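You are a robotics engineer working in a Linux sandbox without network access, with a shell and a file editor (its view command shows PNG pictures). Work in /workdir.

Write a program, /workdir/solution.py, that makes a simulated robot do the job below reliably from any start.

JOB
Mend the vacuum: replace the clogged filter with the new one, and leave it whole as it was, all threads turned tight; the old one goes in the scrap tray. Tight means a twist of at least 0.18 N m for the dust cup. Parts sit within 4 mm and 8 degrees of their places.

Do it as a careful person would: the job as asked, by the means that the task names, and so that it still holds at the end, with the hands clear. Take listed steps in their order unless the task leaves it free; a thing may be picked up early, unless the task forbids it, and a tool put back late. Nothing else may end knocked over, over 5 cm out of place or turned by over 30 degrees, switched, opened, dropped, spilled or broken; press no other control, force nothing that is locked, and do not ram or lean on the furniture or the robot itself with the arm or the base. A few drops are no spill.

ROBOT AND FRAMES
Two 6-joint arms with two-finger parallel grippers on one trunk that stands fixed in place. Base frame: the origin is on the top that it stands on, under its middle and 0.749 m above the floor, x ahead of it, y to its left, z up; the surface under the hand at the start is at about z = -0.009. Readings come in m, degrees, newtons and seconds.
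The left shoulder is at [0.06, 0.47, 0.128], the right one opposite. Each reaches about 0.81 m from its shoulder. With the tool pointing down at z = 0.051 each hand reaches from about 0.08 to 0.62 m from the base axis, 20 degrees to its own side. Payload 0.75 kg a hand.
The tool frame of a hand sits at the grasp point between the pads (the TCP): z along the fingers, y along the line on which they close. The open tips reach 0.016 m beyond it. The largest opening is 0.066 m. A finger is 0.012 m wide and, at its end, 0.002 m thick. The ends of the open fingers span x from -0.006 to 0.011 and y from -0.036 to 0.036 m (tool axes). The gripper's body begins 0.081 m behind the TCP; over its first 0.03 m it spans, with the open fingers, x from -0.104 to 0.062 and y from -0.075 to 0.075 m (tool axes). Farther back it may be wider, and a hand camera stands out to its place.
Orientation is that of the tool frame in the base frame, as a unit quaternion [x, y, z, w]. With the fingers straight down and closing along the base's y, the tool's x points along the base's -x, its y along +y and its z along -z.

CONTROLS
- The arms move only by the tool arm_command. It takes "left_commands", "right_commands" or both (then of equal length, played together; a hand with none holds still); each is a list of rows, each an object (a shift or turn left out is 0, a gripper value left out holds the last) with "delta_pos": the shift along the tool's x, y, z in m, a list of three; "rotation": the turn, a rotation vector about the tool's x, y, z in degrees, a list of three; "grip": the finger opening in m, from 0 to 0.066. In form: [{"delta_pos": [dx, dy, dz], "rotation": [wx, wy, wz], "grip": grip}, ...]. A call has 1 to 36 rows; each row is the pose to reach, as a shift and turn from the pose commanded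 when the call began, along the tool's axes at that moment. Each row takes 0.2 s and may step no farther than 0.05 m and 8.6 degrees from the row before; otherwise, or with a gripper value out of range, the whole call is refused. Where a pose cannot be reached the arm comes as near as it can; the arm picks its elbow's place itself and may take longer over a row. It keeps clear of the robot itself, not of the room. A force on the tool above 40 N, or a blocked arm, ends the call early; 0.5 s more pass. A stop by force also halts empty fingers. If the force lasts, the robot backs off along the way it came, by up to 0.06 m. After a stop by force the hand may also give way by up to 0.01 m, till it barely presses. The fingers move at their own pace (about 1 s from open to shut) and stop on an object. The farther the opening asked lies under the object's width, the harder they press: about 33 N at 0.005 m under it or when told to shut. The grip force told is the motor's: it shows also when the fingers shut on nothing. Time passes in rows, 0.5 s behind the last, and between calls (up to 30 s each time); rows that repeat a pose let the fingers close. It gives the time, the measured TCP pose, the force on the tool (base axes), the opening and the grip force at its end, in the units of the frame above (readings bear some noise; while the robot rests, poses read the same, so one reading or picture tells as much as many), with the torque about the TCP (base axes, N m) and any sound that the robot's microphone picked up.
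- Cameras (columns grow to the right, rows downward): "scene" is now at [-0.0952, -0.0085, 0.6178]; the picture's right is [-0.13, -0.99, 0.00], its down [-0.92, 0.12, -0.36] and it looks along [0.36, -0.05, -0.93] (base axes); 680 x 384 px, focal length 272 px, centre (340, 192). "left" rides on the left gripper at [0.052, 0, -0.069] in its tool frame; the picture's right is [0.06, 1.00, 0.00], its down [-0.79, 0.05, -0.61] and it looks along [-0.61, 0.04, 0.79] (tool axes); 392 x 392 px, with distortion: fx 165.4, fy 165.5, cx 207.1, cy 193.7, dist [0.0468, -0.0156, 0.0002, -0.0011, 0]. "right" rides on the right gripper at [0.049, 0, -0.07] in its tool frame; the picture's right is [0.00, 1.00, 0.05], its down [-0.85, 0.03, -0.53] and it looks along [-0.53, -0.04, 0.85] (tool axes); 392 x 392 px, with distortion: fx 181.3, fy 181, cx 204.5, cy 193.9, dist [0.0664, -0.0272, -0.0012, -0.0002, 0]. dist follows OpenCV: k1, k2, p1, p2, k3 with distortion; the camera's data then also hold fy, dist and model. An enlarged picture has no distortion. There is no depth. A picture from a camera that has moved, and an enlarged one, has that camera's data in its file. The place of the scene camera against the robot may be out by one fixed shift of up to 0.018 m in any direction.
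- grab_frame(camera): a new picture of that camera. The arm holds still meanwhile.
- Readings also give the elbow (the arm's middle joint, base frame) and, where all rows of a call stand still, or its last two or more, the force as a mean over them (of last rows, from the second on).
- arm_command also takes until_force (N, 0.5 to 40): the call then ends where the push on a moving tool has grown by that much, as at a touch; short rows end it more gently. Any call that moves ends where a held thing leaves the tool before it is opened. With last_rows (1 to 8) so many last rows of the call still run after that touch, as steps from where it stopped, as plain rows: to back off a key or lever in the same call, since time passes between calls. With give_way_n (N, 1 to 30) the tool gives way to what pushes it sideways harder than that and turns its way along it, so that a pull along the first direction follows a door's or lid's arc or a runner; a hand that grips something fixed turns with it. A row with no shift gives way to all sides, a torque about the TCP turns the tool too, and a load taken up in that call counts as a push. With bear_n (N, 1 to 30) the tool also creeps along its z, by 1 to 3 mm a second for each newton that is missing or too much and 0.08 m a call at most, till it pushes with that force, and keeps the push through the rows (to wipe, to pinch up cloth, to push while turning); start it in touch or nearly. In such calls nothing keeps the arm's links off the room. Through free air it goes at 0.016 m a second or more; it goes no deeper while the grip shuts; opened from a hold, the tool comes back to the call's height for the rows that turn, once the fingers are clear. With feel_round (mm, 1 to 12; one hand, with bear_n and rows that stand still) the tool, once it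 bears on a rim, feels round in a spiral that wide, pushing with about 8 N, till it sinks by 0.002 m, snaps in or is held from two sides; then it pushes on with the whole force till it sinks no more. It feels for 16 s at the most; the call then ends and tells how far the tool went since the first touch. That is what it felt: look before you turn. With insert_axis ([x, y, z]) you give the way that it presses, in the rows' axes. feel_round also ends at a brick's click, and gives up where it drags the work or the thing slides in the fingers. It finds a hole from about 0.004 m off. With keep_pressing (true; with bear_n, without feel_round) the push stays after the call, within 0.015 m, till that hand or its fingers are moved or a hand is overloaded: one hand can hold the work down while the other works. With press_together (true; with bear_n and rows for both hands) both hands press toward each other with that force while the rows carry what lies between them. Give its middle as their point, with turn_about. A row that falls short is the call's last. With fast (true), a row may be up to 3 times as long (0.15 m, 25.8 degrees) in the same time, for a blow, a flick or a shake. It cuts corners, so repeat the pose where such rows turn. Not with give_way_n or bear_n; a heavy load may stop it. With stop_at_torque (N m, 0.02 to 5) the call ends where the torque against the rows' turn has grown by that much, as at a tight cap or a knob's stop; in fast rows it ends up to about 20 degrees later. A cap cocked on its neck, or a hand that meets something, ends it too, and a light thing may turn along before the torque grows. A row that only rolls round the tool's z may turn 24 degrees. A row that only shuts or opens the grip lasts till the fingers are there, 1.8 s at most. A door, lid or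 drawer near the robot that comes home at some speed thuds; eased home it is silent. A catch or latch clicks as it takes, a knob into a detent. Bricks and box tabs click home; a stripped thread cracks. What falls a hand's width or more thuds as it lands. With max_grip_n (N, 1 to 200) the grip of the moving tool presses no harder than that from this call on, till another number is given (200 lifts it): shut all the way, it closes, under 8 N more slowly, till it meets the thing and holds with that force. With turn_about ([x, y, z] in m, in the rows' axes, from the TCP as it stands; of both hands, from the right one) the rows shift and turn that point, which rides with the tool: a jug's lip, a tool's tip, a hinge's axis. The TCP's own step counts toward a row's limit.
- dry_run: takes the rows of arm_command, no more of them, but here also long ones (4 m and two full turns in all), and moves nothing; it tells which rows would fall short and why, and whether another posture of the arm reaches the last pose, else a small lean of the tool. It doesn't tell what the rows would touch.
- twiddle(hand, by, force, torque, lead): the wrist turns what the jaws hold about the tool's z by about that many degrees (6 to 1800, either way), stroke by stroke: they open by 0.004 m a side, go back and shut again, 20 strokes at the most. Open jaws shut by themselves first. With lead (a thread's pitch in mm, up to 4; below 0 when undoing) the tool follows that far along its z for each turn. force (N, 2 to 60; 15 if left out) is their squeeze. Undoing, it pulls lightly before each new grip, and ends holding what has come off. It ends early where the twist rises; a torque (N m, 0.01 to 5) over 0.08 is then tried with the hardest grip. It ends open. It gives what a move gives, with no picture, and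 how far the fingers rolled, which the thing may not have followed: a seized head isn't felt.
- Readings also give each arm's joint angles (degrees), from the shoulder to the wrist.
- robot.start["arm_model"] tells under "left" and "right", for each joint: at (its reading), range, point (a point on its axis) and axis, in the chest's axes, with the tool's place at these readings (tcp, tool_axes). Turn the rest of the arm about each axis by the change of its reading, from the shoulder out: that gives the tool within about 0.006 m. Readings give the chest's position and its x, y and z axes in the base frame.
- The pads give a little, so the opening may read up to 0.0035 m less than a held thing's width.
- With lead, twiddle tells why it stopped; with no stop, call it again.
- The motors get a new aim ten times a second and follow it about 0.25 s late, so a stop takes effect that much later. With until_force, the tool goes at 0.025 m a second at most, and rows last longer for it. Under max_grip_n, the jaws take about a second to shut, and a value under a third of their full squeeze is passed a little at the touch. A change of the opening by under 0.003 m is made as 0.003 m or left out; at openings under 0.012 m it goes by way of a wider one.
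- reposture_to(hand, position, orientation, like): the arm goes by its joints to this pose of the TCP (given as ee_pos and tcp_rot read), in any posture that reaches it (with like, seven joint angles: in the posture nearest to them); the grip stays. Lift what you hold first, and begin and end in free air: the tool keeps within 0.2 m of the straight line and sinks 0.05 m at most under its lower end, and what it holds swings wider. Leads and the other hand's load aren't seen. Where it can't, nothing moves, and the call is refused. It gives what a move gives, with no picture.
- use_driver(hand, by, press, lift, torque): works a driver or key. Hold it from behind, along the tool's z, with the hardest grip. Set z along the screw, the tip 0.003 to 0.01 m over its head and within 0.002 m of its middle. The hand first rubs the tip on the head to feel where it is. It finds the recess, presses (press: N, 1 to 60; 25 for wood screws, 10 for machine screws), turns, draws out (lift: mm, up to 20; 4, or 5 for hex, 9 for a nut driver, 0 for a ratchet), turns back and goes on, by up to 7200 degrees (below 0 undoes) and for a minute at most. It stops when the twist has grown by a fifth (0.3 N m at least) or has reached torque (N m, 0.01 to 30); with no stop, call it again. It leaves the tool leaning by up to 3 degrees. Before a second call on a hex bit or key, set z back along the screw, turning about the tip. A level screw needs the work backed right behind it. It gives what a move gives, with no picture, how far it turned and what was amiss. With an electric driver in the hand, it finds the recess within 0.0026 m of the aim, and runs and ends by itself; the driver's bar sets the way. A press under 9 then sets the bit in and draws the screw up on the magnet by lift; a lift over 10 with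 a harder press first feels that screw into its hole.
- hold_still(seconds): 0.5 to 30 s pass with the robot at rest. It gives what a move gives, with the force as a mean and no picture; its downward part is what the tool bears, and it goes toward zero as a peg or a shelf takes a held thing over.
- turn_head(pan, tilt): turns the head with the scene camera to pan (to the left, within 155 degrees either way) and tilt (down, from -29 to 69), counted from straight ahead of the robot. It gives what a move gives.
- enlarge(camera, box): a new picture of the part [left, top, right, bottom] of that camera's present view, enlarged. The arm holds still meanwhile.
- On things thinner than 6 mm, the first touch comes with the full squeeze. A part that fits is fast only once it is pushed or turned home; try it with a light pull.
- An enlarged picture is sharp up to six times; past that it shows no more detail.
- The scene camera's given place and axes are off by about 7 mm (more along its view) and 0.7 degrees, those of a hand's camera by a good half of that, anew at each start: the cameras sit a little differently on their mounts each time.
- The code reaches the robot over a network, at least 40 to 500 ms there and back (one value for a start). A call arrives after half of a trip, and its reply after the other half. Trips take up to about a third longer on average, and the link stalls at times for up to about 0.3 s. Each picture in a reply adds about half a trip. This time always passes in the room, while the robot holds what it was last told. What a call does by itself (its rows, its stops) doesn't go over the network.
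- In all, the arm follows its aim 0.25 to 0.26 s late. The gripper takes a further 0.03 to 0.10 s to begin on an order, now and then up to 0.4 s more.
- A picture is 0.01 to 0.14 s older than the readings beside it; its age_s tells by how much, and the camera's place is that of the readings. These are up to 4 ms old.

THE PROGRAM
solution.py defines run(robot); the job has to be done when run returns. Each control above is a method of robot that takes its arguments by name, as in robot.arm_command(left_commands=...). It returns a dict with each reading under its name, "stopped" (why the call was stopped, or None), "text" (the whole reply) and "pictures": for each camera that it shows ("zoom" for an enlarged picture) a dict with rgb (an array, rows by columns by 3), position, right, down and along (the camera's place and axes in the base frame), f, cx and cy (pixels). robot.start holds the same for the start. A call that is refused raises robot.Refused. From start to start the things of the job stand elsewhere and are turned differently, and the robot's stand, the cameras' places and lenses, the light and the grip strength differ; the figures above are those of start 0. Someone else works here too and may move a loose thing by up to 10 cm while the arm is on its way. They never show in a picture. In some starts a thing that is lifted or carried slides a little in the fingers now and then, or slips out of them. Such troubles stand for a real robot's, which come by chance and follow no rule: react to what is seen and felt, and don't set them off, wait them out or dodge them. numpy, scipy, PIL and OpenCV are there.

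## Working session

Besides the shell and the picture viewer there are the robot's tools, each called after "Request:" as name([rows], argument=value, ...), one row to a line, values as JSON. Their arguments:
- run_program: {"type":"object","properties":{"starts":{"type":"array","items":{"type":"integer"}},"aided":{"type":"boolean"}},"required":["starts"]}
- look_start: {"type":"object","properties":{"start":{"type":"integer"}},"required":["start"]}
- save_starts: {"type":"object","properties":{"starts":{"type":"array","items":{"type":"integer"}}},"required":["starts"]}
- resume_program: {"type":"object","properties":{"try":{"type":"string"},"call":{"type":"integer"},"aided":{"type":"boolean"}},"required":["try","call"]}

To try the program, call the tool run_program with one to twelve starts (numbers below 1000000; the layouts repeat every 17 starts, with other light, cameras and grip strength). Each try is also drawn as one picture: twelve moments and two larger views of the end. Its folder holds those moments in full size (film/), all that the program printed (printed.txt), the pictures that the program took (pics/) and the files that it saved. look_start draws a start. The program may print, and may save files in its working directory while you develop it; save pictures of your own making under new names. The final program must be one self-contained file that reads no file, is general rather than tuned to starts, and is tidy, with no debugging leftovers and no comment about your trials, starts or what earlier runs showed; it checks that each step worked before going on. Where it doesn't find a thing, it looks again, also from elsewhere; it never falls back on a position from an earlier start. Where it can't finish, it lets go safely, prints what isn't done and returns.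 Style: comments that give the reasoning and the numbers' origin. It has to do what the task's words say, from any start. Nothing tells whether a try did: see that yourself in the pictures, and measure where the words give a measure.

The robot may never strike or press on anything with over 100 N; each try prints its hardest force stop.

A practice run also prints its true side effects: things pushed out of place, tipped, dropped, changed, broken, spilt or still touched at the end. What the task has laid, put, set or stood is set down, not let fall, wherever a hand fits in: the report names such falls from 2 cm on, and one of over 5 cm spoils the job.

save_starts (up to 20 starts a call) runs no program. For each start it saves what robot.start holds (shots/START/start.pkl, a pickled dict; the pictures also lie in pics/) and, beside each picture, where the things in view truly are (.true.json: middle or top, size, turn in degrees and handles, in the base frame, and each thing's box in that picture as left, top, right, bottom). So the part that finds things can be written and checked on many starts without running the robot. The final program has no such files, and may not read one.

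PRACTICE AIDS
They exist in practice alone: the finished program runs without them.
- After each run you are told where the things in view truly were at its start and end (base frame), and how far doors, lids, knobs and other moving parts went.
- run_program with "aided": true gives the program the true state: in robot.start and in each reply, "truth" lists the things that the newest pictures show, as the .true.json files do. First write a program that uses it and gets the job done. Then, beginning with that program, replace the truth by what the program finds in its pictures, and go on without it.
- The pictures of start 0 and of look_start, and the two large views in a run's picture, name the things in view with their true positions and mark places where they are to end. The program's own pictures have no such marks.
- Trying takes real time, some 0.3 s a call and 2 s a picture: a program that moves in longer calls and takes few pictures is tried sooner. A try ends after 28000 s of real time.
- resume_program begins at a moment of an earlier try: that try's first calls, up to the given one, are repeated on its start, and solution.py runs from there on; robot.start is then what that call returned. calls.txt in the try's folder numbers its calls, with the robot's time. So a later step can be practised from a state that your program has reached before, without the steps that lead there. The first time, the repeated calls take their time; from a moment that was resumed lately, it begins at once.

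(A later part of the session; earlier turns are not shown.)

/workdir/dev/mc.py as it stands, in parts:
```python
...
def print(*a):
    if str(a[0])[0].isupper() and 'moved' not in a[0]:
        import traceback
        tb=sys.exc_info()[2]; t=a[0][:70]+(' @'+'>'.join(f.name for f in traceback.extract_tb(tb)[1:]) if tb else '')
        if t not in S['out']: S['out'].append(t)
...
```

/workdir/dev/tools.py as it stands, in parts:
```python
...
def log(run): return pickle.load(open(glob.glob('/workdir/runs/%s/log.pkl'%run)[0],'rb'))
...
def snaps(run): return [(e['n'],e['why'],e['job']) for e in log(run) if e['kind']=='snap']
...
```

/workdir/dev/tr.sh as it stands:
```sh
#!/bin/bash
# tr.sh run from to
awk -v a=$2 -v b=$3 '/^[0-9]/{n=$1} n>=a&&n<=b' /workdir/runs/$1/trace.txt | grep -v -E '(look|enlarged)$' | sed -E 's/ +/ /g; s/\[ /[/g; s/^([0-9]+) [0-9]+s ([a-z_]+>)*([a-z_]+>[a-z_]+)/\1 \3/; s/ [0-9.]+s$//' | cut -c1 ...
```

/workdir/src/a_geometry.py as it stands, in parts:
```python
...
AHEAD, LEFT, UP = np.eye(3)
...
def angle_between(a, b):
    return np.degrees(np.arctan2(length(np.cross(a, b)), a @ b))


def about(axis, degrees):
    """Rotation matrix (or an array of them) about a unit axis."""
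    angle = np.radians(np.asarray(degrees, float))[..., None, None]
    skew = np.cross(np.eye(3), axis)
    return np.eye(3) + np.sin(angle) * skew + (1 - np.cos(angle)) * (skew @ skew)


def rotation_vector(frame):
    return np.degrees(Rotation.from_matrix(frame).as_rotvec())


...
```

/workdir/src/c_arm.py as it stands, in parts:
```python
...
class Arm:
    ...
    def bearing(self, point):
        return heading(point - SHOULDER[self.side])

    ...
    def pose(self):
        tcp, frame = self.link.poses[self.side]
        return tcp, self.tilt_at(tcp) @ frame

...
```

View /tmp/a.png

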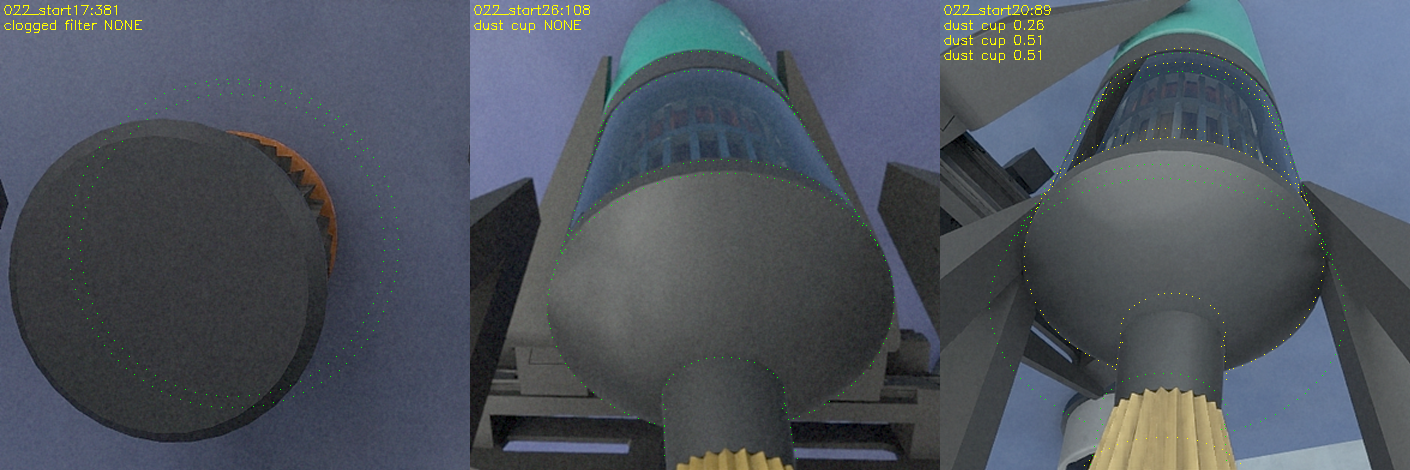

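```bash
cd /workdir && python3 - <<'E'
exec(open('dev/tools.py').read())
L=log('022_start20')
for e in L:
    if e['kind']=='call' and 50<=e['n']<=86 and 'left_ee_pos' in e['rep'] and 'settle' not in e['where']:
        r=e['rep']; T={t['name']:t for t in r.get('truth') or []}
        if 'unscrew>go' in e['where'] or e['n']>82: print(e['n'],e['where'][-16:],r['right_ee_pos'][2],r['left_ee_pos'][2],r['right_wrist_force'][2],r['left_wrist_force'][2],[(T[k]['centre'][2],T[k]['yaw']) for k in ('vacuum body','dust cup') if k in T])
E
dev/tr.sh 022_start18 292 308 200 | cut -c1-150; dev/tr.sh 022_start17 368 372 170; cat dev/refit.py
```

```text
61 emove>unscrew>go 0.1281 0.0687 -3.7 6.4 [(0.041, -143.0), (0.133, -34.0)]
66 emove>unscrew>go 0.1272 0.0684 -4.1 6.1 [(0.041, -143.0), (0.133, 76.0)]
72 emove>unscrew>go 0.1281 0.0686 -3.3 6.2 [(0.041, -143.0), (0.135, -174.0)]
77 emove>unscrew>go 0.1312 0.0685 -7.1 6.8 [(0.041, -143.0), (0.135, -64.0)]
83 emove>unscrew>go 0.1312 0.0687 -1.4 5.4 [(0.041, -143.0), (0.137, 45.0)]
84 unscrew>shift>go 0.1386 0.0689 -7.4 5.5 [(0.041, -143.0), (0.137, 45.0)]
85 remove>shift>go 0.1445 0.0745 -20.9 7.5 [(0.047, -143.0), (0.142, 45.0)]
86 ve>lift>shift>go 0.1851 0.1092 7.7 -1.2 [(0.081, -144.0), (0.176, 39.0)]
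292 regrip>settle r [194.3 -76.9 136. ] F[3 -6 -10] T-0.19 w65.2 g0
293 regrip>grip r [192.1 -75.7 137.1] F[2 -6 0] T-0.01 w52.8 g32 {new filter [197 -76 114] t2 y70.0} {cage [197 -75 121] t2 y-89.0} {dust cup [197 -76
294 shift>go r [191.9 -75.7 136.9] F[6 8 13] T-0.02 w52.8 g32
295 tighten>twist r [194.4 -74.7 136. ] F[4 2 2] T0.1 w52.8 g32
296 regrip>grip r [188.9 -73.1 136. ] F[1 2 3] T0.06 w65.9 g0
297 settle>go r [195.8 -77. 134.6] F[6 14 0] T-0.14 w65.7 g0 {dust cup [196 -76 141] t1 y81.0}
298 settle>go r [195.4 -77.3 135.1] F[2 -1 -8] T-0.18 w65.5 g0
299 regrip>settle r [194.7 -77.2 135.3] F[3 -1 -9] T-0.2 w65.4 g0
300 regrip>settle r [194.7 -77.2 135.3] F[2 -4 -9] T-0.18 w65.4 g0
301 regrip>settle r [193.8 -77.7 135.5] F[0 -10 -13] T-0.21 w65.4 g0
302 regrip>settle r [193.8 -77.7 135.5] F[1 -10 -11] T-0.11 w65.4 g0
303 regrip>settle r [194.1 -76.8 135.7] F[1 -12 -11] T-0.14 w64.8 g0
304 regrip>grip r [193.7 -75.1 136.7] F[3 -3 0] T-0.04 w54.0 g32 {new filter [199 -75 114] t2 y70.0} {cage [198 -74 121] t2 y-89.0} {dust cup [199 -75
305 shift>go r [193.5 -75.1 136.6] F[7 5 14] T0.04 w54.0 g31
306 tighten>twist r [194.2 -74.7 135.6] F[6 5 9] T0.12 w53.6 g31
307 regrip>grip r [189.3 -73.1 135.3] F[2 1 5] T0.02 w65.7 g0
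308 settle>go r [195.2 -77.3 134.3] F[6 15 1] T-0.14 w65.5 g0
368 rest>travel r [299.6 -469.2 330. ] F[1 1 -5] T-0.04 w66.0 g0
369 find_tray>overview
370 hover>travel r [321.2 -21.4 78.7] F[-10 -13 1] T0.2 w66.0 g0
 fit clogged filter: q0.87 foot [320. -36. -12.8] d [-0.9 -15.1 -1.9] ax [-4.1 4.3]
372 hover>go r [314.4 -28.8 66.3] F[15 16 -1] T0.16 w66.0 g0
# refit.py glob [where-substring]: run the logged fits again with the present code
exec(open('/workdir/dev/tools.py').read())
import sys
for d in sorted(glob.glob('runs/'+sys.argv[1])):
    for e in log(d[5:]):
        if e['kind']!='fit' or e['fn']!='best_fit' or not eval(sys.argv[2] if len(sys.argv)>2 else '1'): continue
        v,p,scr=unpack(e); t=time.time(); f=p.best_fit(v,[Pose(*x) for x in e['seeds']],screens=scr,**e['args'])
        o=e['fit']; print(d[5:],e['n'],e['where'][-28:],p.name,'was',o and round(o[1],2),'now',f and (round(f.support,2),(f.pose.foot*1000).round(1),np.degrees(f.pose.axis[:2]).round(1)),'moved',o and f and round(length(p.grasp_point(f.pose)-p.grasp_point(Pose(*o[0])))*1000,1),'%.1fs'%(time.time()-t))
```

```bash
cd /workdir && python3 - <<'E'
exec(open('dev/tools.py').read())
for d in sorted(glob.glob('runs/02[012]_*')):
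    run=d[5:]; L=log(run); sn=[(n,j) for n,w,j in snaps(run) if 'tighten' in w]
    if not sn: continue
    j=pickle.loads(sn[0][1]); h,w=j.holder,j.worker
    fr=j.link.poses[h.side][1]; ft=h.pose()[1]
    ws=[e['rep'][w.side+'_width'] for e in L if e['kind']=='call' and 'regrip>settle' in e['where']]
    ts=[abs(e['rep'][w.side+'_torque'][2]) for e in L if e['kind']=='call' and 'regrip>settle' in e['where']]
    off=(h.pose()[0]-j.vacuum.pose.foot)@about(UP,h.bearing(j.vacuum.pose.foot))
    print(run,'k%.2f lean read %.1f true %.1f'%(j.cup.scale,angle_between(fr[:,2],-UP),angle_between(ft[:,2],-UP)),'holder-vac',(off*1000).round(),'wtilt',rotation_vector(w.tilt).round(1),'minw %.1f maxT %.2f n %d'%(min(ws)*1000,max(ts),len(ws)))
E
ls runs/022_start18/film | tail -3
```

```text
020_start1 k1.08 lean read 75.3 true 75.2 holder-vac [  7. -24.  69.] wtilt [-4.   1.3  0. ] minw 64.9 maxT 0.37 n 16
020_start10 k1.05 lean read 75.3 true 75.4 holder-vac [-1. -7. 67.] wtilt [-1.5 -0.3  0. ] minw 65.3 maxT 0.21 n 19
020_start2 k1.07 lean read 75.3 true 75.1 holder-vac [ 7. 11. 66.] wtilt [-0.2  1.4  0. ] minw 65.8 maxT 0.07 n 13
020_start5 k0.94 lean read 78.9 true 75.9 holder-vac [-3. -7. 67.] wtilt [ 1.4 -1.7 -0. ] minw 65.7 maxT 0.05 n 18
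020_start6 k1.05 lean read 76.0 true 75.8 holder-vac [ 6. -5. 64.] wtilt [-4.2  0.7  0. ] minw 65.7 maxT 0.12 n 11
020_start8 k0.98 lean read 75.7 true 75.9 holder-vac [ 5. 18. 55.] wtilt [0.3 2.9 0. ] minw 65.6 maxT 0.08 n 17
021_start11 k1.02 lean read 78.3 true 75.6 holder-vac [  1. -29.  70.] wtilt [ 1.9 -0.5 -0. ] minw 65.5 maxT 0.10 n 24
021_start12 k0.95 lean read 73.5 true 75.8 holder-vac [ 8. -4. 47.] wtilt [-0.7  1.5 -0. ] minw 65.4 maxT 0.13 n 25
021_start13 k0.99 lean read 74.2 true 75.4 holder-vac [ 1. -1. 56.] wtilt [-4.1  0.1  0. ] minw 65.8 maxT 0.06 n 14
021_start14 k1.02 lean read 77.1 true 75.2 holder-vac [ 8. -6. 69.] wtilt [ 1.9  0.7 -0. ] minw 65.5 maxT 0.11 n 14
021_start15 k0.98 lean read 73.7 true 75.2 holder-vac [  1. -16.  55.] wtilt [ 2.6  0.1 -0. ] minw 65.5 maxT 0.05 n 21
021_start16 k0.98 lean read 76.2 true 75.7 holder-vac [  2. -13.  63.] wtilt [ 2.  -0.8 -0. ] minw 65.5 maxT 0.08 n 12
022_start17 k1.03 lean read 73.7 true 75.3 holder-vac [-5. 15. 56.] wtilt [-3.1 -2.  -0. ] minw 65.6 maxT 0.08 n 21
022_start18 k1.08 lean read 75.8 true 75.7 holder-vac [ 12. -24.  70.] wtilt [-2.6  0.  -0. ] minw 64.2 maxT 0.29 n 36
022_start19 k1.07 lean read 76.1 true 75.8 holder-vac [ 8. 11. 67.] wtilt [-0.8  1.7 -0. ] minw 65.5 maxT 0.08 n 17
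022_start21 k1.06 lean read 75.9 true 75.4 holder-vac [ 2. -7. 69.] wtilt [0.3 0.6 0. ] minw 65.8 maxT 0.07 n 14
022_start24 k1.05 lean read 74.4 true 75.9 holder-vac [ 3. 12. 62.] wtilt [-0.6  0.8 -0. ] minw 64.4 maxT 0.46 n 19
022_start25 k0.99 lean read 75.3 true 75.7 holder-vac [ 5. 18. 61.] wtilt [ 0.   3.7 -0. ] minw 65.5 maxT 0.07 n 28
09_372s.png
10_465s.png
11_571s.png
```

```bash
cd /workdir && wc -l src/*.py && cat build.sh && cat src/a_geometry.py
```

```text
  113 src/a_geometry.py
  366 src/b_vision.py
  349 src/c_arm.py
  186 src/d_bench.py
  218 src/e_plan.py
  509 src/f_job.py
 1741 total
#!/bin/bash
# ./build.sh [dev [extra.py]]
cd /workdir
cat src/*.py > solution.py
if [ "$1" = dev ]; then cat $2 dev/spy.py >> solution.py; fi
python3 -c "import ast;ast.parse(open('solution.py').read())" && wc -l solution.py
"""Replace the clogged filter of a hand vacuum with a two-armed robot.

One hand (the holder) grips the vacuum's body from the side. The other (the
worker) comes from above: it unscrews the dust cup, lifts out the cage and the
clogged filter, fits the new filter, the cage and the cup, and screws the cup
tight. The old filter is then stood in the scrap tray.

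All parts are solids of revolution, so they are located by fitting their
outlines to the edges in a picture. The arms are soft and their readings are
some millimetres and degrees off, so every grasp and every insertion is aimed
with that hand's own camera from close by.

Units are metres and degrees, in the base frame, unless a comment says otherwise.
"""
from collections import namedtuple
from functools import cached_property

import cv2
import numpy as np
from scipy.spatial.transform import Rotation


class Trouble(Exception):
    """A step did not work."""


# ---------------------------------------------------------------- geometry

AHEAD, LEFT, UP = np.eye(3)
FINGERS_DOWN = np.diag([-1.0, 1.0, -1.0])

# The arm's dimensions, taken from the joint axes in robot.start["arm_model"].
SHOULDER = {"left": np.array([0.06, 0.47, 0.128]), "right": np.array([0.06, -0.47, 0.128])}
UPPER_ARM, FOREARM, HAND = 0.30585, 0.3, 0.19975
ELBOW_CRANK = 11.228
JOINT_SIGNS = {"left": np.array([-1, 1, 1, -1, 1, -1]), "right": np.ones(6)}

# Where a part is: the middle of its lower end, and the direction to its top.
Pose = namedtuple("Pose", "foot axis")


def length(v):
    return np.linalg.norm(v, axis=-1)


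def unit(v):
    return v / np.maximum(length(v), 1e-12)[..., None]


def angle_between(a, b):
    return np.degrees(np.arctan2(length(np.cross(a, b)), a @ b))


def about(axis, degrees):
    """Rotation matrix (or an array of them) about a unit axis."""
    angle = np.radians(np.asarray(degrees, float))[..., None, None]
    skew = np.cross(np.eye(3), axis)
    return np.eye(3) + np.sin(angle) * skew + (1 - np.cos(angle)) * (skew @ skew)


def rotation_vector(frame):
    return np.degrees(Rotation.from_matrix(frame).as_rotvec())


def swing(a, b):
    """The smallest rotation that takes direction a to direction b."""
    return about(unit(np.cross(a, b)), angle_between(a, b))


def stands(pose):
    return pose.axis[2] > 0.9


def heading(v):
    return np.degrees(np.arctan2(v[..., 1], v[..., 0]))


def tool_frame(yaw, lean=0.0):
    """Fingers down and closing across the heading yaw, then leant to point along it."""
    return about(UP, yaw) @ about(LEFT, -np.asarray(lean)) @ FINGERS_DOWN


def linkage(side, q):
    """TCP, tool frame, wrist and elbow for joint angles q (or an array of them)."""
    q = np.moveaxis(q, -1, 0)
    waist = about(UP, q[0])
    elbow = SHOULDER[side] + UPPER_ARM * (waist @ about(LEFT, q[1] + ELBOW_CRANK))[..., 2]
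    forearm = waist @ about(LEFT, q[1] + q[2])
    wrist = elbow + FOREARM * forearm[..., 2]
    frame = forearm @ about(UP, q[3]) @ about(LEFT, q[4]) @ about(UP, q[5])
    return wrist + HAND * frame[..., 2], frame, wrist, elbow


def joint_angles(side, tcp, frame):
    """The inverse of linkage, with the elbow up and the forearm rolled by under 90 degrees."""
    wrist = tcp - HAND * frame[..., 2] - SHOULDER[side]
    span = np.clip(length(wrist), 0.02, UPPER_ARM + FOREARM - 1e-4)
    waist = heading(wrist)
    slope = np.degrees(np.arctan2(length(wrist[..., :2]), wrist[..., 2]))

    def corner(near, far):
        return np.degrees(np.arccos((near ** 2 + span ** 2 - far ** 2) / (2 * near * span)))

    shoulder = slope - corner(UPPER_ARM, FOREARM) - ELBOW_CRANK
    forearm = slope + corner(FOREARM, UPPER_ARM)
    rest = about(LEFT, -forearm) @ about(UP, -waist) @ frame
    roll = heading(rest[..., 2] * np.where(rest[..., :1, 2] < 0, -1, 1))
    rest = about(UP, -roll) @ rest
    pitch = np.degrees(np.arctan2(rest[..., 0, 2], rest[..., 2, 2]))
    twist = np.degrees(np.arctan2(rest[..., 1, 0], rest[..., 1, 1]))
    return np.stack([waist, shoulder, forearm - shoulder, roll, pitch, twist], -1)
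```

```bash
cd /workdir && cat src/b_vision.py
```

```text
# ---------------------------------------------------------------- the parts

class Shape:
    """A solid of revolution, in millimetres at its nominal size, z up from its foot.

    profile: (radius, z) along its outside.  rings: (radius, z) of circles that
    show as edges.  walls: (radius, from z, to z) of cylinders whose silhouette
    shows.  paint: (colour, radius, z) of circles on its surface.  contrast: how
    well its edges show, compared with those of a matt thing.
    """

    def __init__(self, profile, rings, walls, paint, contrast=1.0):
        self.profile, self.rings, self.walls, self.paint, self.contrast = profile, rings, walls, paint, contrast
        self.radius, self.height = np.max(profile, axis=0)

    def radius_at(self, z):
        radii, heights = np.transpose(self.profile)
        return np.interp(z, heights, radii, -np.inf, -np.inf)

    def under(self, top, z, loose=False):
        """This shape with another one seated at height z. A loose one may sit off centre, so it only hides."""
        heights = np.arange(0, z + top.height + 0.1, 0.5)
        profile = np.c_[np.maximum(self.radius_at(heights), top.radius_at(heights - z)), heights]
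        if loose:
            return Shape(profile, self.rings, self.walls, self.paint)
        return Shape(profile, self.rings + [(r, h + z) for r, h in top.rings],
                     self.walls + [(r, a + z, b + z) for r, a, b in top.walls],
                     self.paint + [(colour, r, h + z) for colour, r, h in top.paint])


# Fitted to hand camera pictures from many sides. One scale factor for all of them is found at run time.
BODY = Shape(profile=[(25, 0), (25.8, 1), (25.8, 79), (25, 80), (21.8, 80.1), (21.8, 92)],
             rings=[(25.7, 0.7), (25.5, 80), (21.8, 80.1), (21.8, 91.9), (16.2, 91.9)],
             walls=[(25.8, 4, 77)],
             paint=[("teal", 25.8, 50), ("teal", 25.8, 65)])
CUP = Shape(profile=[(25.3, 0), (25.3, 60), (25.8, 60.3), (25.8, 64), (7.4, 78), (7.4, 91), (9, 92), (9, 102)],
            rings=[(25.55, 0), (25.2, 14.7), (25.8, 60.3), (25.7, 64.1), (7.8, 77.9), (9.3, 101.3)],
            walls=[(25.7, 1, 14), (25.5, 16, 60), (7.5, 80, 88)],
            paint=[("grey", 17, 70.8), ("yellow", 3, 99)])
CAGE = Shape(profile=[(19.1, 0), (19.1, 40), (15, 42), (5, 43)],
             rings=[(18.95, 0), (19.1, 18.7), (19.1, 21.7), (19.1, 39.3)],
             walls=[(19, 2, 38)],
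             paint=[("grey", 8, 42)],
             contrast=0.85)
FILTER = Shape(profile=[(16, 0), (16, 8), (15.4, 8.5), (15.4, 43.4), (13.9, 45)],
               rings=[(16, 0), (15.5, 41), (15.5, 43.4), (13.9, 45)],
               walls=[(16, 1, 8), (15.4, 12, 40)],
               paint=[("orange", 16, 4), ("grey", 6, 42)])
VACUUM = BODY.under(CUP, 80)


# ---------------------------------------------------------------- seeing

# A fitted pose, and the share of the outline that lies on edges of the picture.
Fit = namedtuple("Fit", "pose support")


class View:
    """A picture without distortion, and the camera that took it."""

    def __init__(self, picture, eye, axes):
        self.rgb = np.asarray(picture["rgb"], np.float32)
        self.eye, self.axes = eye, axes
        self.focal = picture["f"]
        self.centre = np.array([picture["cx"], picture["cy"]]) - 0.5
        self.size = np.array(self.rgb.shape[1::-1])
        # The square root evens out the grain and brings out edges between dark things.
        self.tones = cv2.GaussianBlur(16 * np.sqrt(self.rgb + 8), (0, 0), 1.0)

    def pixel(self, points):
        local = (points - self.eye) @ self.axes.T
        return self.centre + self.focal * local[..., :2] / np.maximum(local[..., 2:], 1e-3)

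    def on_level(self, pixels, z):
        """Where the rays through these pixels meet the level z."""
        rays = (pixels - self.centre) / self.focal @ self.axes[:2] + self.axes[2]
        return self.eye + rays * (z - self.eye[2]) / np.minimum(rays[..., 2:], -1e-3)

    def shows(self, pixels):
        return ((pixels > 3) & (pixels < self.size - 4)).all(-1)

    def pick(self, layer, points):
        """A layer's values where these points show, and 0 outside the picture."""
        pixels = self.pixel(points)
        column, row = np.moveaxis(np.clip(np.rint(pixels), 0, self.size - 1).astype(int), -1, 0)
        return layer[row, column] * self.shows(pixels)

    def box(self, points, radius):
        """The square of the picture that holds balls round these points, for enlarging."""
        pixels = self.pixel(points)
        margins = self.focal * radius / np.maximum((points - self.eye) @ self.axes[2], 0.03)[:, None]
        low, high = (pixels - margins).min(0), (pixels + margins).max(0)
        half = min((high - low).max() / 2, self.size.min() / 2 - 1)
        middle = np.clip((low + high) / 2, half, self.size - 1 - half)
        return [int(edge) + int(2 * half) * far for far in (0, 1) for edge in middle - half]

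    @cached_property
    def colours(self):
        """A mask for each colour; the limits are wide because light and colour cast vary."""
        hsv = cv2.cvtColor(cv2.GaussianBlur(self.rgb / 255, (0, 0), 0.8), cv2.COLOR_RGB2HSV)
        hue, saturation, value = np.moveaxis(hsv, 2, 0)
        masks = {name: (abs((hue - middle + 180) % 360 - 180) < width) & (saturation > least) & (value > 0.07)
                 for name, middle, width, least in (("teal", 183, 27, 0.4), ("yellow", 45, 27, 0.2),
                                                    ("orange", 20, 28, 0.3), ("red", 0, 32, 0.33))}
        return masks | {"grey": saturation < 0.35}

    @cached_property
    def oddness(self):
        """How much each pixel differs from its wider surroundings (0..1)."""
        surroundings = cv2.medianBlur(np.minimum(self.tones, 255).astype(np.uint8), 61)
        power = length(self.tones - surroundings) ** 2
        return power / (power + 20 ** 2)

    @cached_property
    def grain(self):
        """Edge directions as complex numbers: twice the angle, and a size that levels off at 1."""
        dx, dy = (cv2.Sobel(self.tones, -1, *order) / 8 for order in ((1, 0), (0, 1)))
        power = (dx * dx + dy * dy).sum(2) + 6
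        parts = np.dstack([(dx * dx - dy * dy).sum(2) / power, 2 * (dx * dy).sum(2) / power])
        return cv2.GaussianBlur(parts, (0, 0), 2) @ np.array([1, 1j], np.complex64)

    def trace(self, points, tangents):
        """Pixels of points on a curve, and the curve's normals in the picture."""
        pixels = self.pixel(points)
        along = unit(self.pixel(points + 1e-4 * tangents) - pixels)
        return pixels, along[..., ::-1] * [-1, 1]

    def nearest_edges(self, pixels, normals, reach):
        """For each pixel, how far along its normal the likeliest edge lies, and a weight 0..1."""
        steps = np.arange(-reach - 2, reach + 3)
        lines = pixels[:, None] + normals[:, None] * steps[:, None]
        sideways = (normals[:, ::-1] * [1, -1])[:, None]
        tones = np.mean([sample(self.tones, lines + shift * sideways) for shift in (-3, -1.5, 0, 1.5, 3)], 0)
        slope = length(tones[:, 2:] - tones[:, :-2]) / 2
        before, here, after, steps = slope[:, :-2], slope[:, 1:-1], slope[:, 2:], steps[2:-2]
        peak = (here >= before) & (here >= after)
        merit = peak * here / (here + 4) * np.exp(-(steps / reach) ** 2)
        best = np.arange(len(pixels)), merit.argmax(1)
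        before, here, after = before[best], here[best], after[best]
        fraction = np.clip(0.5 * (before - after) / np.minimum(before - 2 * here + after, -1e-6), -0.5, 0.5)
        return steps[best[1]] + fraction, peak[best] * here ** 2 / (here ** 2 + 4) * self.shows(pixels)


def camera_of(picture):
    """The given place of a picture's camera, and its axes (as rows) made square."""
    u, _, vt = np.linalg.svd(np.array([picture["right"], picture["down"], picture["along"]], float))
    return np.array(picture["position"], float), u @ vt


def sample(image, pixels):
    """The image's values at a 2-D array of pixels."""
    return cv2.remap(image, pixels.astype(np.float32), None, cv2.INTER_LINEAR, borderMode=cv2.BORDER_REPLICATE)


def blobs(mask, least):
    """The pixels of each patch in a mask, the largest patch first."""
    _, labels, stats, _ = cv2.connectedComponentsWithStats(mask.astype(np.uint8))
    order = 1 + np.argsort(-stats[1:, cv2.CC_STAT_AREA])
    return [np.argwhere(labels == i)[:, ::-1].astype(float) for i in order if stats[i, cv2.CC_STAT_AREA] >= least]


def lattice(*ticks):
    return np.stack(np.meshgrid(*ticks, indexing="ij"), -1).reshape(-1, len(ticks))


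def spread(reach, step):
    """Even steps to both sides of 0."""
    count = int(np.ceil(reach / step))
    return np.arange(-count, count + 1) * step


def edge_match(view, points, tangents, shifts):
    """For each shift of a curve, how well it runs along the picture's edges (-1..1)."""
    normals = view.trace(points, tangents)[1] @ [1, -1j]
    return (view.pick(view.grain, points + shifts[:, None]) * normals ** 2).real.mean(1)


def robust_step(slopes, gaps, weights, reach, stiffness, rest):
    """Least squares for slopes @ step = gaps that ignores outliers and is drawn toward rest.

    Neighbouring samples of an edge share their errors, so ten count as one.
    """
    step = np.zeros(len(rest))
    noise = max(0.5, reach / 4)
    for slack in (2, 2, 1, 1, 1, 1):
        trust = weights / (1 + ((gaps - slopes @ step) / (slack * noise)) ** 2) ** 2 / (10 * noise ** 2)
        step = np.linalg.solve(slopes.T @ (slopes * trust[:, None]) + np.diag(stiffness),
                               slopes.T @ (trust * gaps) + stiffness * rest)
    return step, np.mean(weights * (abs(gaps - slopes @ step) < 1.2))


def straight_edges(segments, spacing):
    """Points and tangents along straight segments, short of their corners."""
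    points, tangents = [], []
    for a, b in np.asarray(segments, float):
        count = int(length(b - a) / spacing)
        points += list(np.linspace(a, b, count + 2)[1:-1])
        tangents += [unit(b - a)] * count
    return np.array(points), np.array(tangents)


def true_camera(sights, reach, skew):
    """Correct a camera's given place and axes by known edges of the robot itself.

    sights: (view, points, tangents) for each picture, all from the same place.
    The camera may be off by reach and by skew degrees. Gives eye, axes and support.
    """
    view, points, _ = sights[0]
    eye, axes = view.eye, view.axes

    def seen_as(points, error):
        return eye + Rotation.from_rotvec(error[3:]).apply(points - eye - error[:3])

    step = 3 * np.median((points - eye) @ axes[2]) / view.focal
    shifts = lattice(spread(reach, step), spread(reach, step), spread(reach * 0.6, 2 * step)) @ axes
    match = sum(edge_match(v, p, t, -shifts) for v, p, t in sights)
    error = np.r_[shifts[match.argmax()], 0, 0, 0]
    stiffness = np.repeat([reach, np.radians(skew)], 3) ** -2
    for window in (10, 7, 5, 4, 3, 3):
        slopes, edges = [], []
        for view, points, tangents in sights:
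            pixels, normals = view.trace(seen_as(points, error), tangents)
            edges.append(view.nearest_edges(pixels, normals, window))
            nudged = [view.pixel(seen_as(points, error + 1e-5 * e)) for e in np.eye(6)]
            slopes.append(((nudged - pixels) * normals).sum(-1) / 1e-5)
        change, support = robust_step(np.hstack(slopes).T, *np.hstack(edges), window, stiffness, -error)
        error = error + change
    return eye + error[:3], axes @ Rotation.from_rotvec(error[3:]).as_matrix(), support


class Part:
    """A shape at its true size, with the means to find it in a picture."""

    def __init__(self, name, shape, grasp_mm, seat_mm=0):
        self.name, self.shape, self.grasp_mm, self.seat_mm = name, shape, grasp_mm, seat_mm
        self.scale = 1.0
        self.pose = None  # on the table; None while it is held, built in or lost

    @property
    def mm(self):
        return self.scale * 1e-3

    @property
    def radius(self):
        return self.shape.radius * self.mm

    @property
    def height(self):
        return self.shape.height * self.mm

    def ends(self, pose):
        return np.array([pose.foot, pose.foot + pose.axis * self.height])

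    def bottom(self, pose):
        return self.ends(pose)[:, 2].min() - self.radius * length(pose.axis[:2])

    def top(self, pose):
        return self.ends(pose)[:, 2].max() + self.radius * length(pose.axis[:2])

    def grasp_point(self, pose):
        """On the axis, but high enough for the fingertips to stay off the table."""
        point = pose.foot + pose.axis * self.grasp_mm * self.mm
        return np.r_[point[:2], max(point[2], self.bottom(pose) + 0.021)]

    def hides(self, pose, eye, points, swell=-0.3):
        """Which points lie behind this part, swollen by so many millimetres."""
        steps = np.geomspace(1.5, 250, 70)[:, None]
        rays = ((points - pose.foot) / self.mm)[:, None] + unit(eye - points)[:, None] * steps
        z = rays @ pose.axis
        return (length(rays - z[..., None] * pose.axis) < self.shape.radius_at(z) + swell).any(1)

    def curve(self, pose, eye, marks):
        """Points and tangents of marks: rows of radius, z, angle from the eye's side, silhouette side."""
        radius, z, angle, edge = marks.T[..., None]
        toward = np.cross(np.cross(pose.axis, eye - pose.foot), pose.axis)
        grazing = np.arccos(np.minimum(radius * self.mm / (length(toward)[..., None] + 1e-9), 1))
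        angle = angle + edge * grazing
        near, across = unit(toward), np.cross(pose.axis, unit(toward))
        points = pose.foot + self.mm * (z * pose.axis + radius * (np.cos(angle) * near + np.sin(angle) * across))
        return points, np.where(edge != 0, edge * pose.axis, np.cos(angle) * across - np.sin(angle) * near)

    def outline(self, view, pose, screens=(), count=300):
        """Marks, evenly spaced in the picture, on the edges that neither the part nor the screens hide.

        A screen is a thing that can tell what it hides, with its pose.
        """
        marks = [(r, z, angle, 0) for r, z in self.shape.rings
                 for angle in np.linspace(-np.pi, np.pi, int(2 * np.pi * r), endpoint=False)]
        marks += [(r, z, 0, edge) for r, low, high in self.shape.walls for edge in (-1, 1) for z in range(low, high)]
        marks = np.array(marks)
        points, tangents = self.curve(pose, view.eye, marks)
        spans = length(view.pixel(points + 1e-4 * tangents) - view.pixel(points)) * view.shows(view.pixel(points))
        picked = np.diff(np.floor(1.5 * count * np.cumsum(spans) / (spans.sum() + 1e-9)), prepend=0) > 0
        marks, points = marks[picked], points[picked]
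        seen = ~self.hides(pose, view.eye, points)
        for screen, screen_pose in screens:
            seen &= ~screen.hides(screen_pose, view.eye, points, swell=0.7)
        return marks[seen]

    def search(self, view, pose, reach, depth, screens=()):
        """The shift of a pose that matches best: by reach across the line of sight, by depth along it."""
        marks = self.outline(view, pose, screens, count=120)
        if len(marks) < 10:
            return Fit(pose, -1.0)
        points, tangents = self.curve(pose, view.eye, marks)
        sight = points.mean(0) - view.eye
        step = max(2.5 * (sight @ view.axes[2]) / view.focal, reach / 25)
        across = unit(np.cross(sight, view.axes[1]))
        shifts = lattice(spread(reach, step), spread(reach, step), spread(depth, 0.03 * length(sight)))
        shifts = shifts @ [across, np.cross(unit(sight), across), unit(sight)]
        colour = self.colour_match(view, pose.foot + shifts, pose.axis)
        shifts = shifts[colour >= colour.max() - 0.5]
        match = edge_match(view, points, tangents, shifts)
        return Fit(Pose(pose.foot + shifts[match.argmax()], pose.axis), match.max())

    def refine(self, view, pose, tilt, slack, screens=(), windows=(10, 7, 5, 4, 3, 3, 2)):
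        """Pull the outline onto the edges; tilt and slack say how far off the pose may be."""
        across = unit(np.cross(pose.axis, view.eye - pose.foot))
        sideways = np.array([across, np.cross(pose.axis, across)])

        def moved(change):
            axis = unit(pose.axis + change[3:] @ sideways)
            return Pose(pose.foot + change[:3] + (pose.axis - axis) * self.height / 2, axis)

        change = np.zeros(5)
        stiffness = np.array([slack] * 3 + [np.radians(tilt)] * 2) ** -2
        for window in windows:
            marks = self.outline(view, moved(change), screens)
            if len(marks) < 20:
                return Fit(pose, 0.0)
            pixels, normals = view.trace(*self.curve(moved(change), view.eye, marks))
            nudged = [view.pixel(self.curve(moved(change + 1e-5 * e), view.eye, marks)[0]) for e in np.eye(5)]
            slopes = ((nudged - pixels) * normals).sum(-1).T / 1e-5
            step, support = robust_step(slopes, *view.nearest_edges(pixels, normals, window), window,
                                        stiffness, -change)
            change = change + step
        return Fit(moved(change), support / self.shape.contrast)

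    def best_fit(self, view, seeds, reach, tilt, depth, screens):
        """The best fit near any of the seed poses, or None if the part is not there."""
        guesses = sorted((self.search(view, seed, reach, depth, screens) for seed in seeds),
                         key=lambda guess: -guess.support)
        fit = max((self.refine(view, guess.pose, tilt, max(reach, depth), screens) for guess in guesses[:4]),
                  key=lambda fit: fit.support)
        return fit if fit.support > 0.45 else None

    def locate(self, view, pose, reach, tilt, depth=None, screens=()):
        """The part's fit near a pose that may be off by reach, tilt and depth, or None if it is not there."""
        across = unit(np.cross(pose.axis, view.eye - pose.foot))
        step = 0.007 / self.height  # radians; what is left between such steps, refine takes up
        leans = lattice(*[spread(max(np.radians(tilt) - step / 2, 0), step)] * 2)
        seeds = [Pose(self.grasp_point(pose) - axis * self.grasp_mm * self.mm, axis)
                 for axis in unit(pose.axis + leans @ [across, np.cross(pose.axis, across)])]
        return self.best_fit(view, seeds, reach, tilt, reach if depth is None else depth, screens)

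    def colour_match(self, view, feet, axis):
        """For each of these places, the share of right colour, of the colour that does worst."""
        shares = [np.ones(len(feet))]
        for colour in {entry[0] for entry in self.shape.paint}:
            marks = np.array([(r, z, angle, 0) for name, r, z in self.shape.paint if name == colour
                              for angle in np.linspace(-0.9, 0.9, 5)])
            points, _ = self.curve(Pose(feet[:, None], axis), view.eye, marks)
            shares.append(view.pick(view.colours[colour], points).mean(1))
        return np.min(shares, 0)
```

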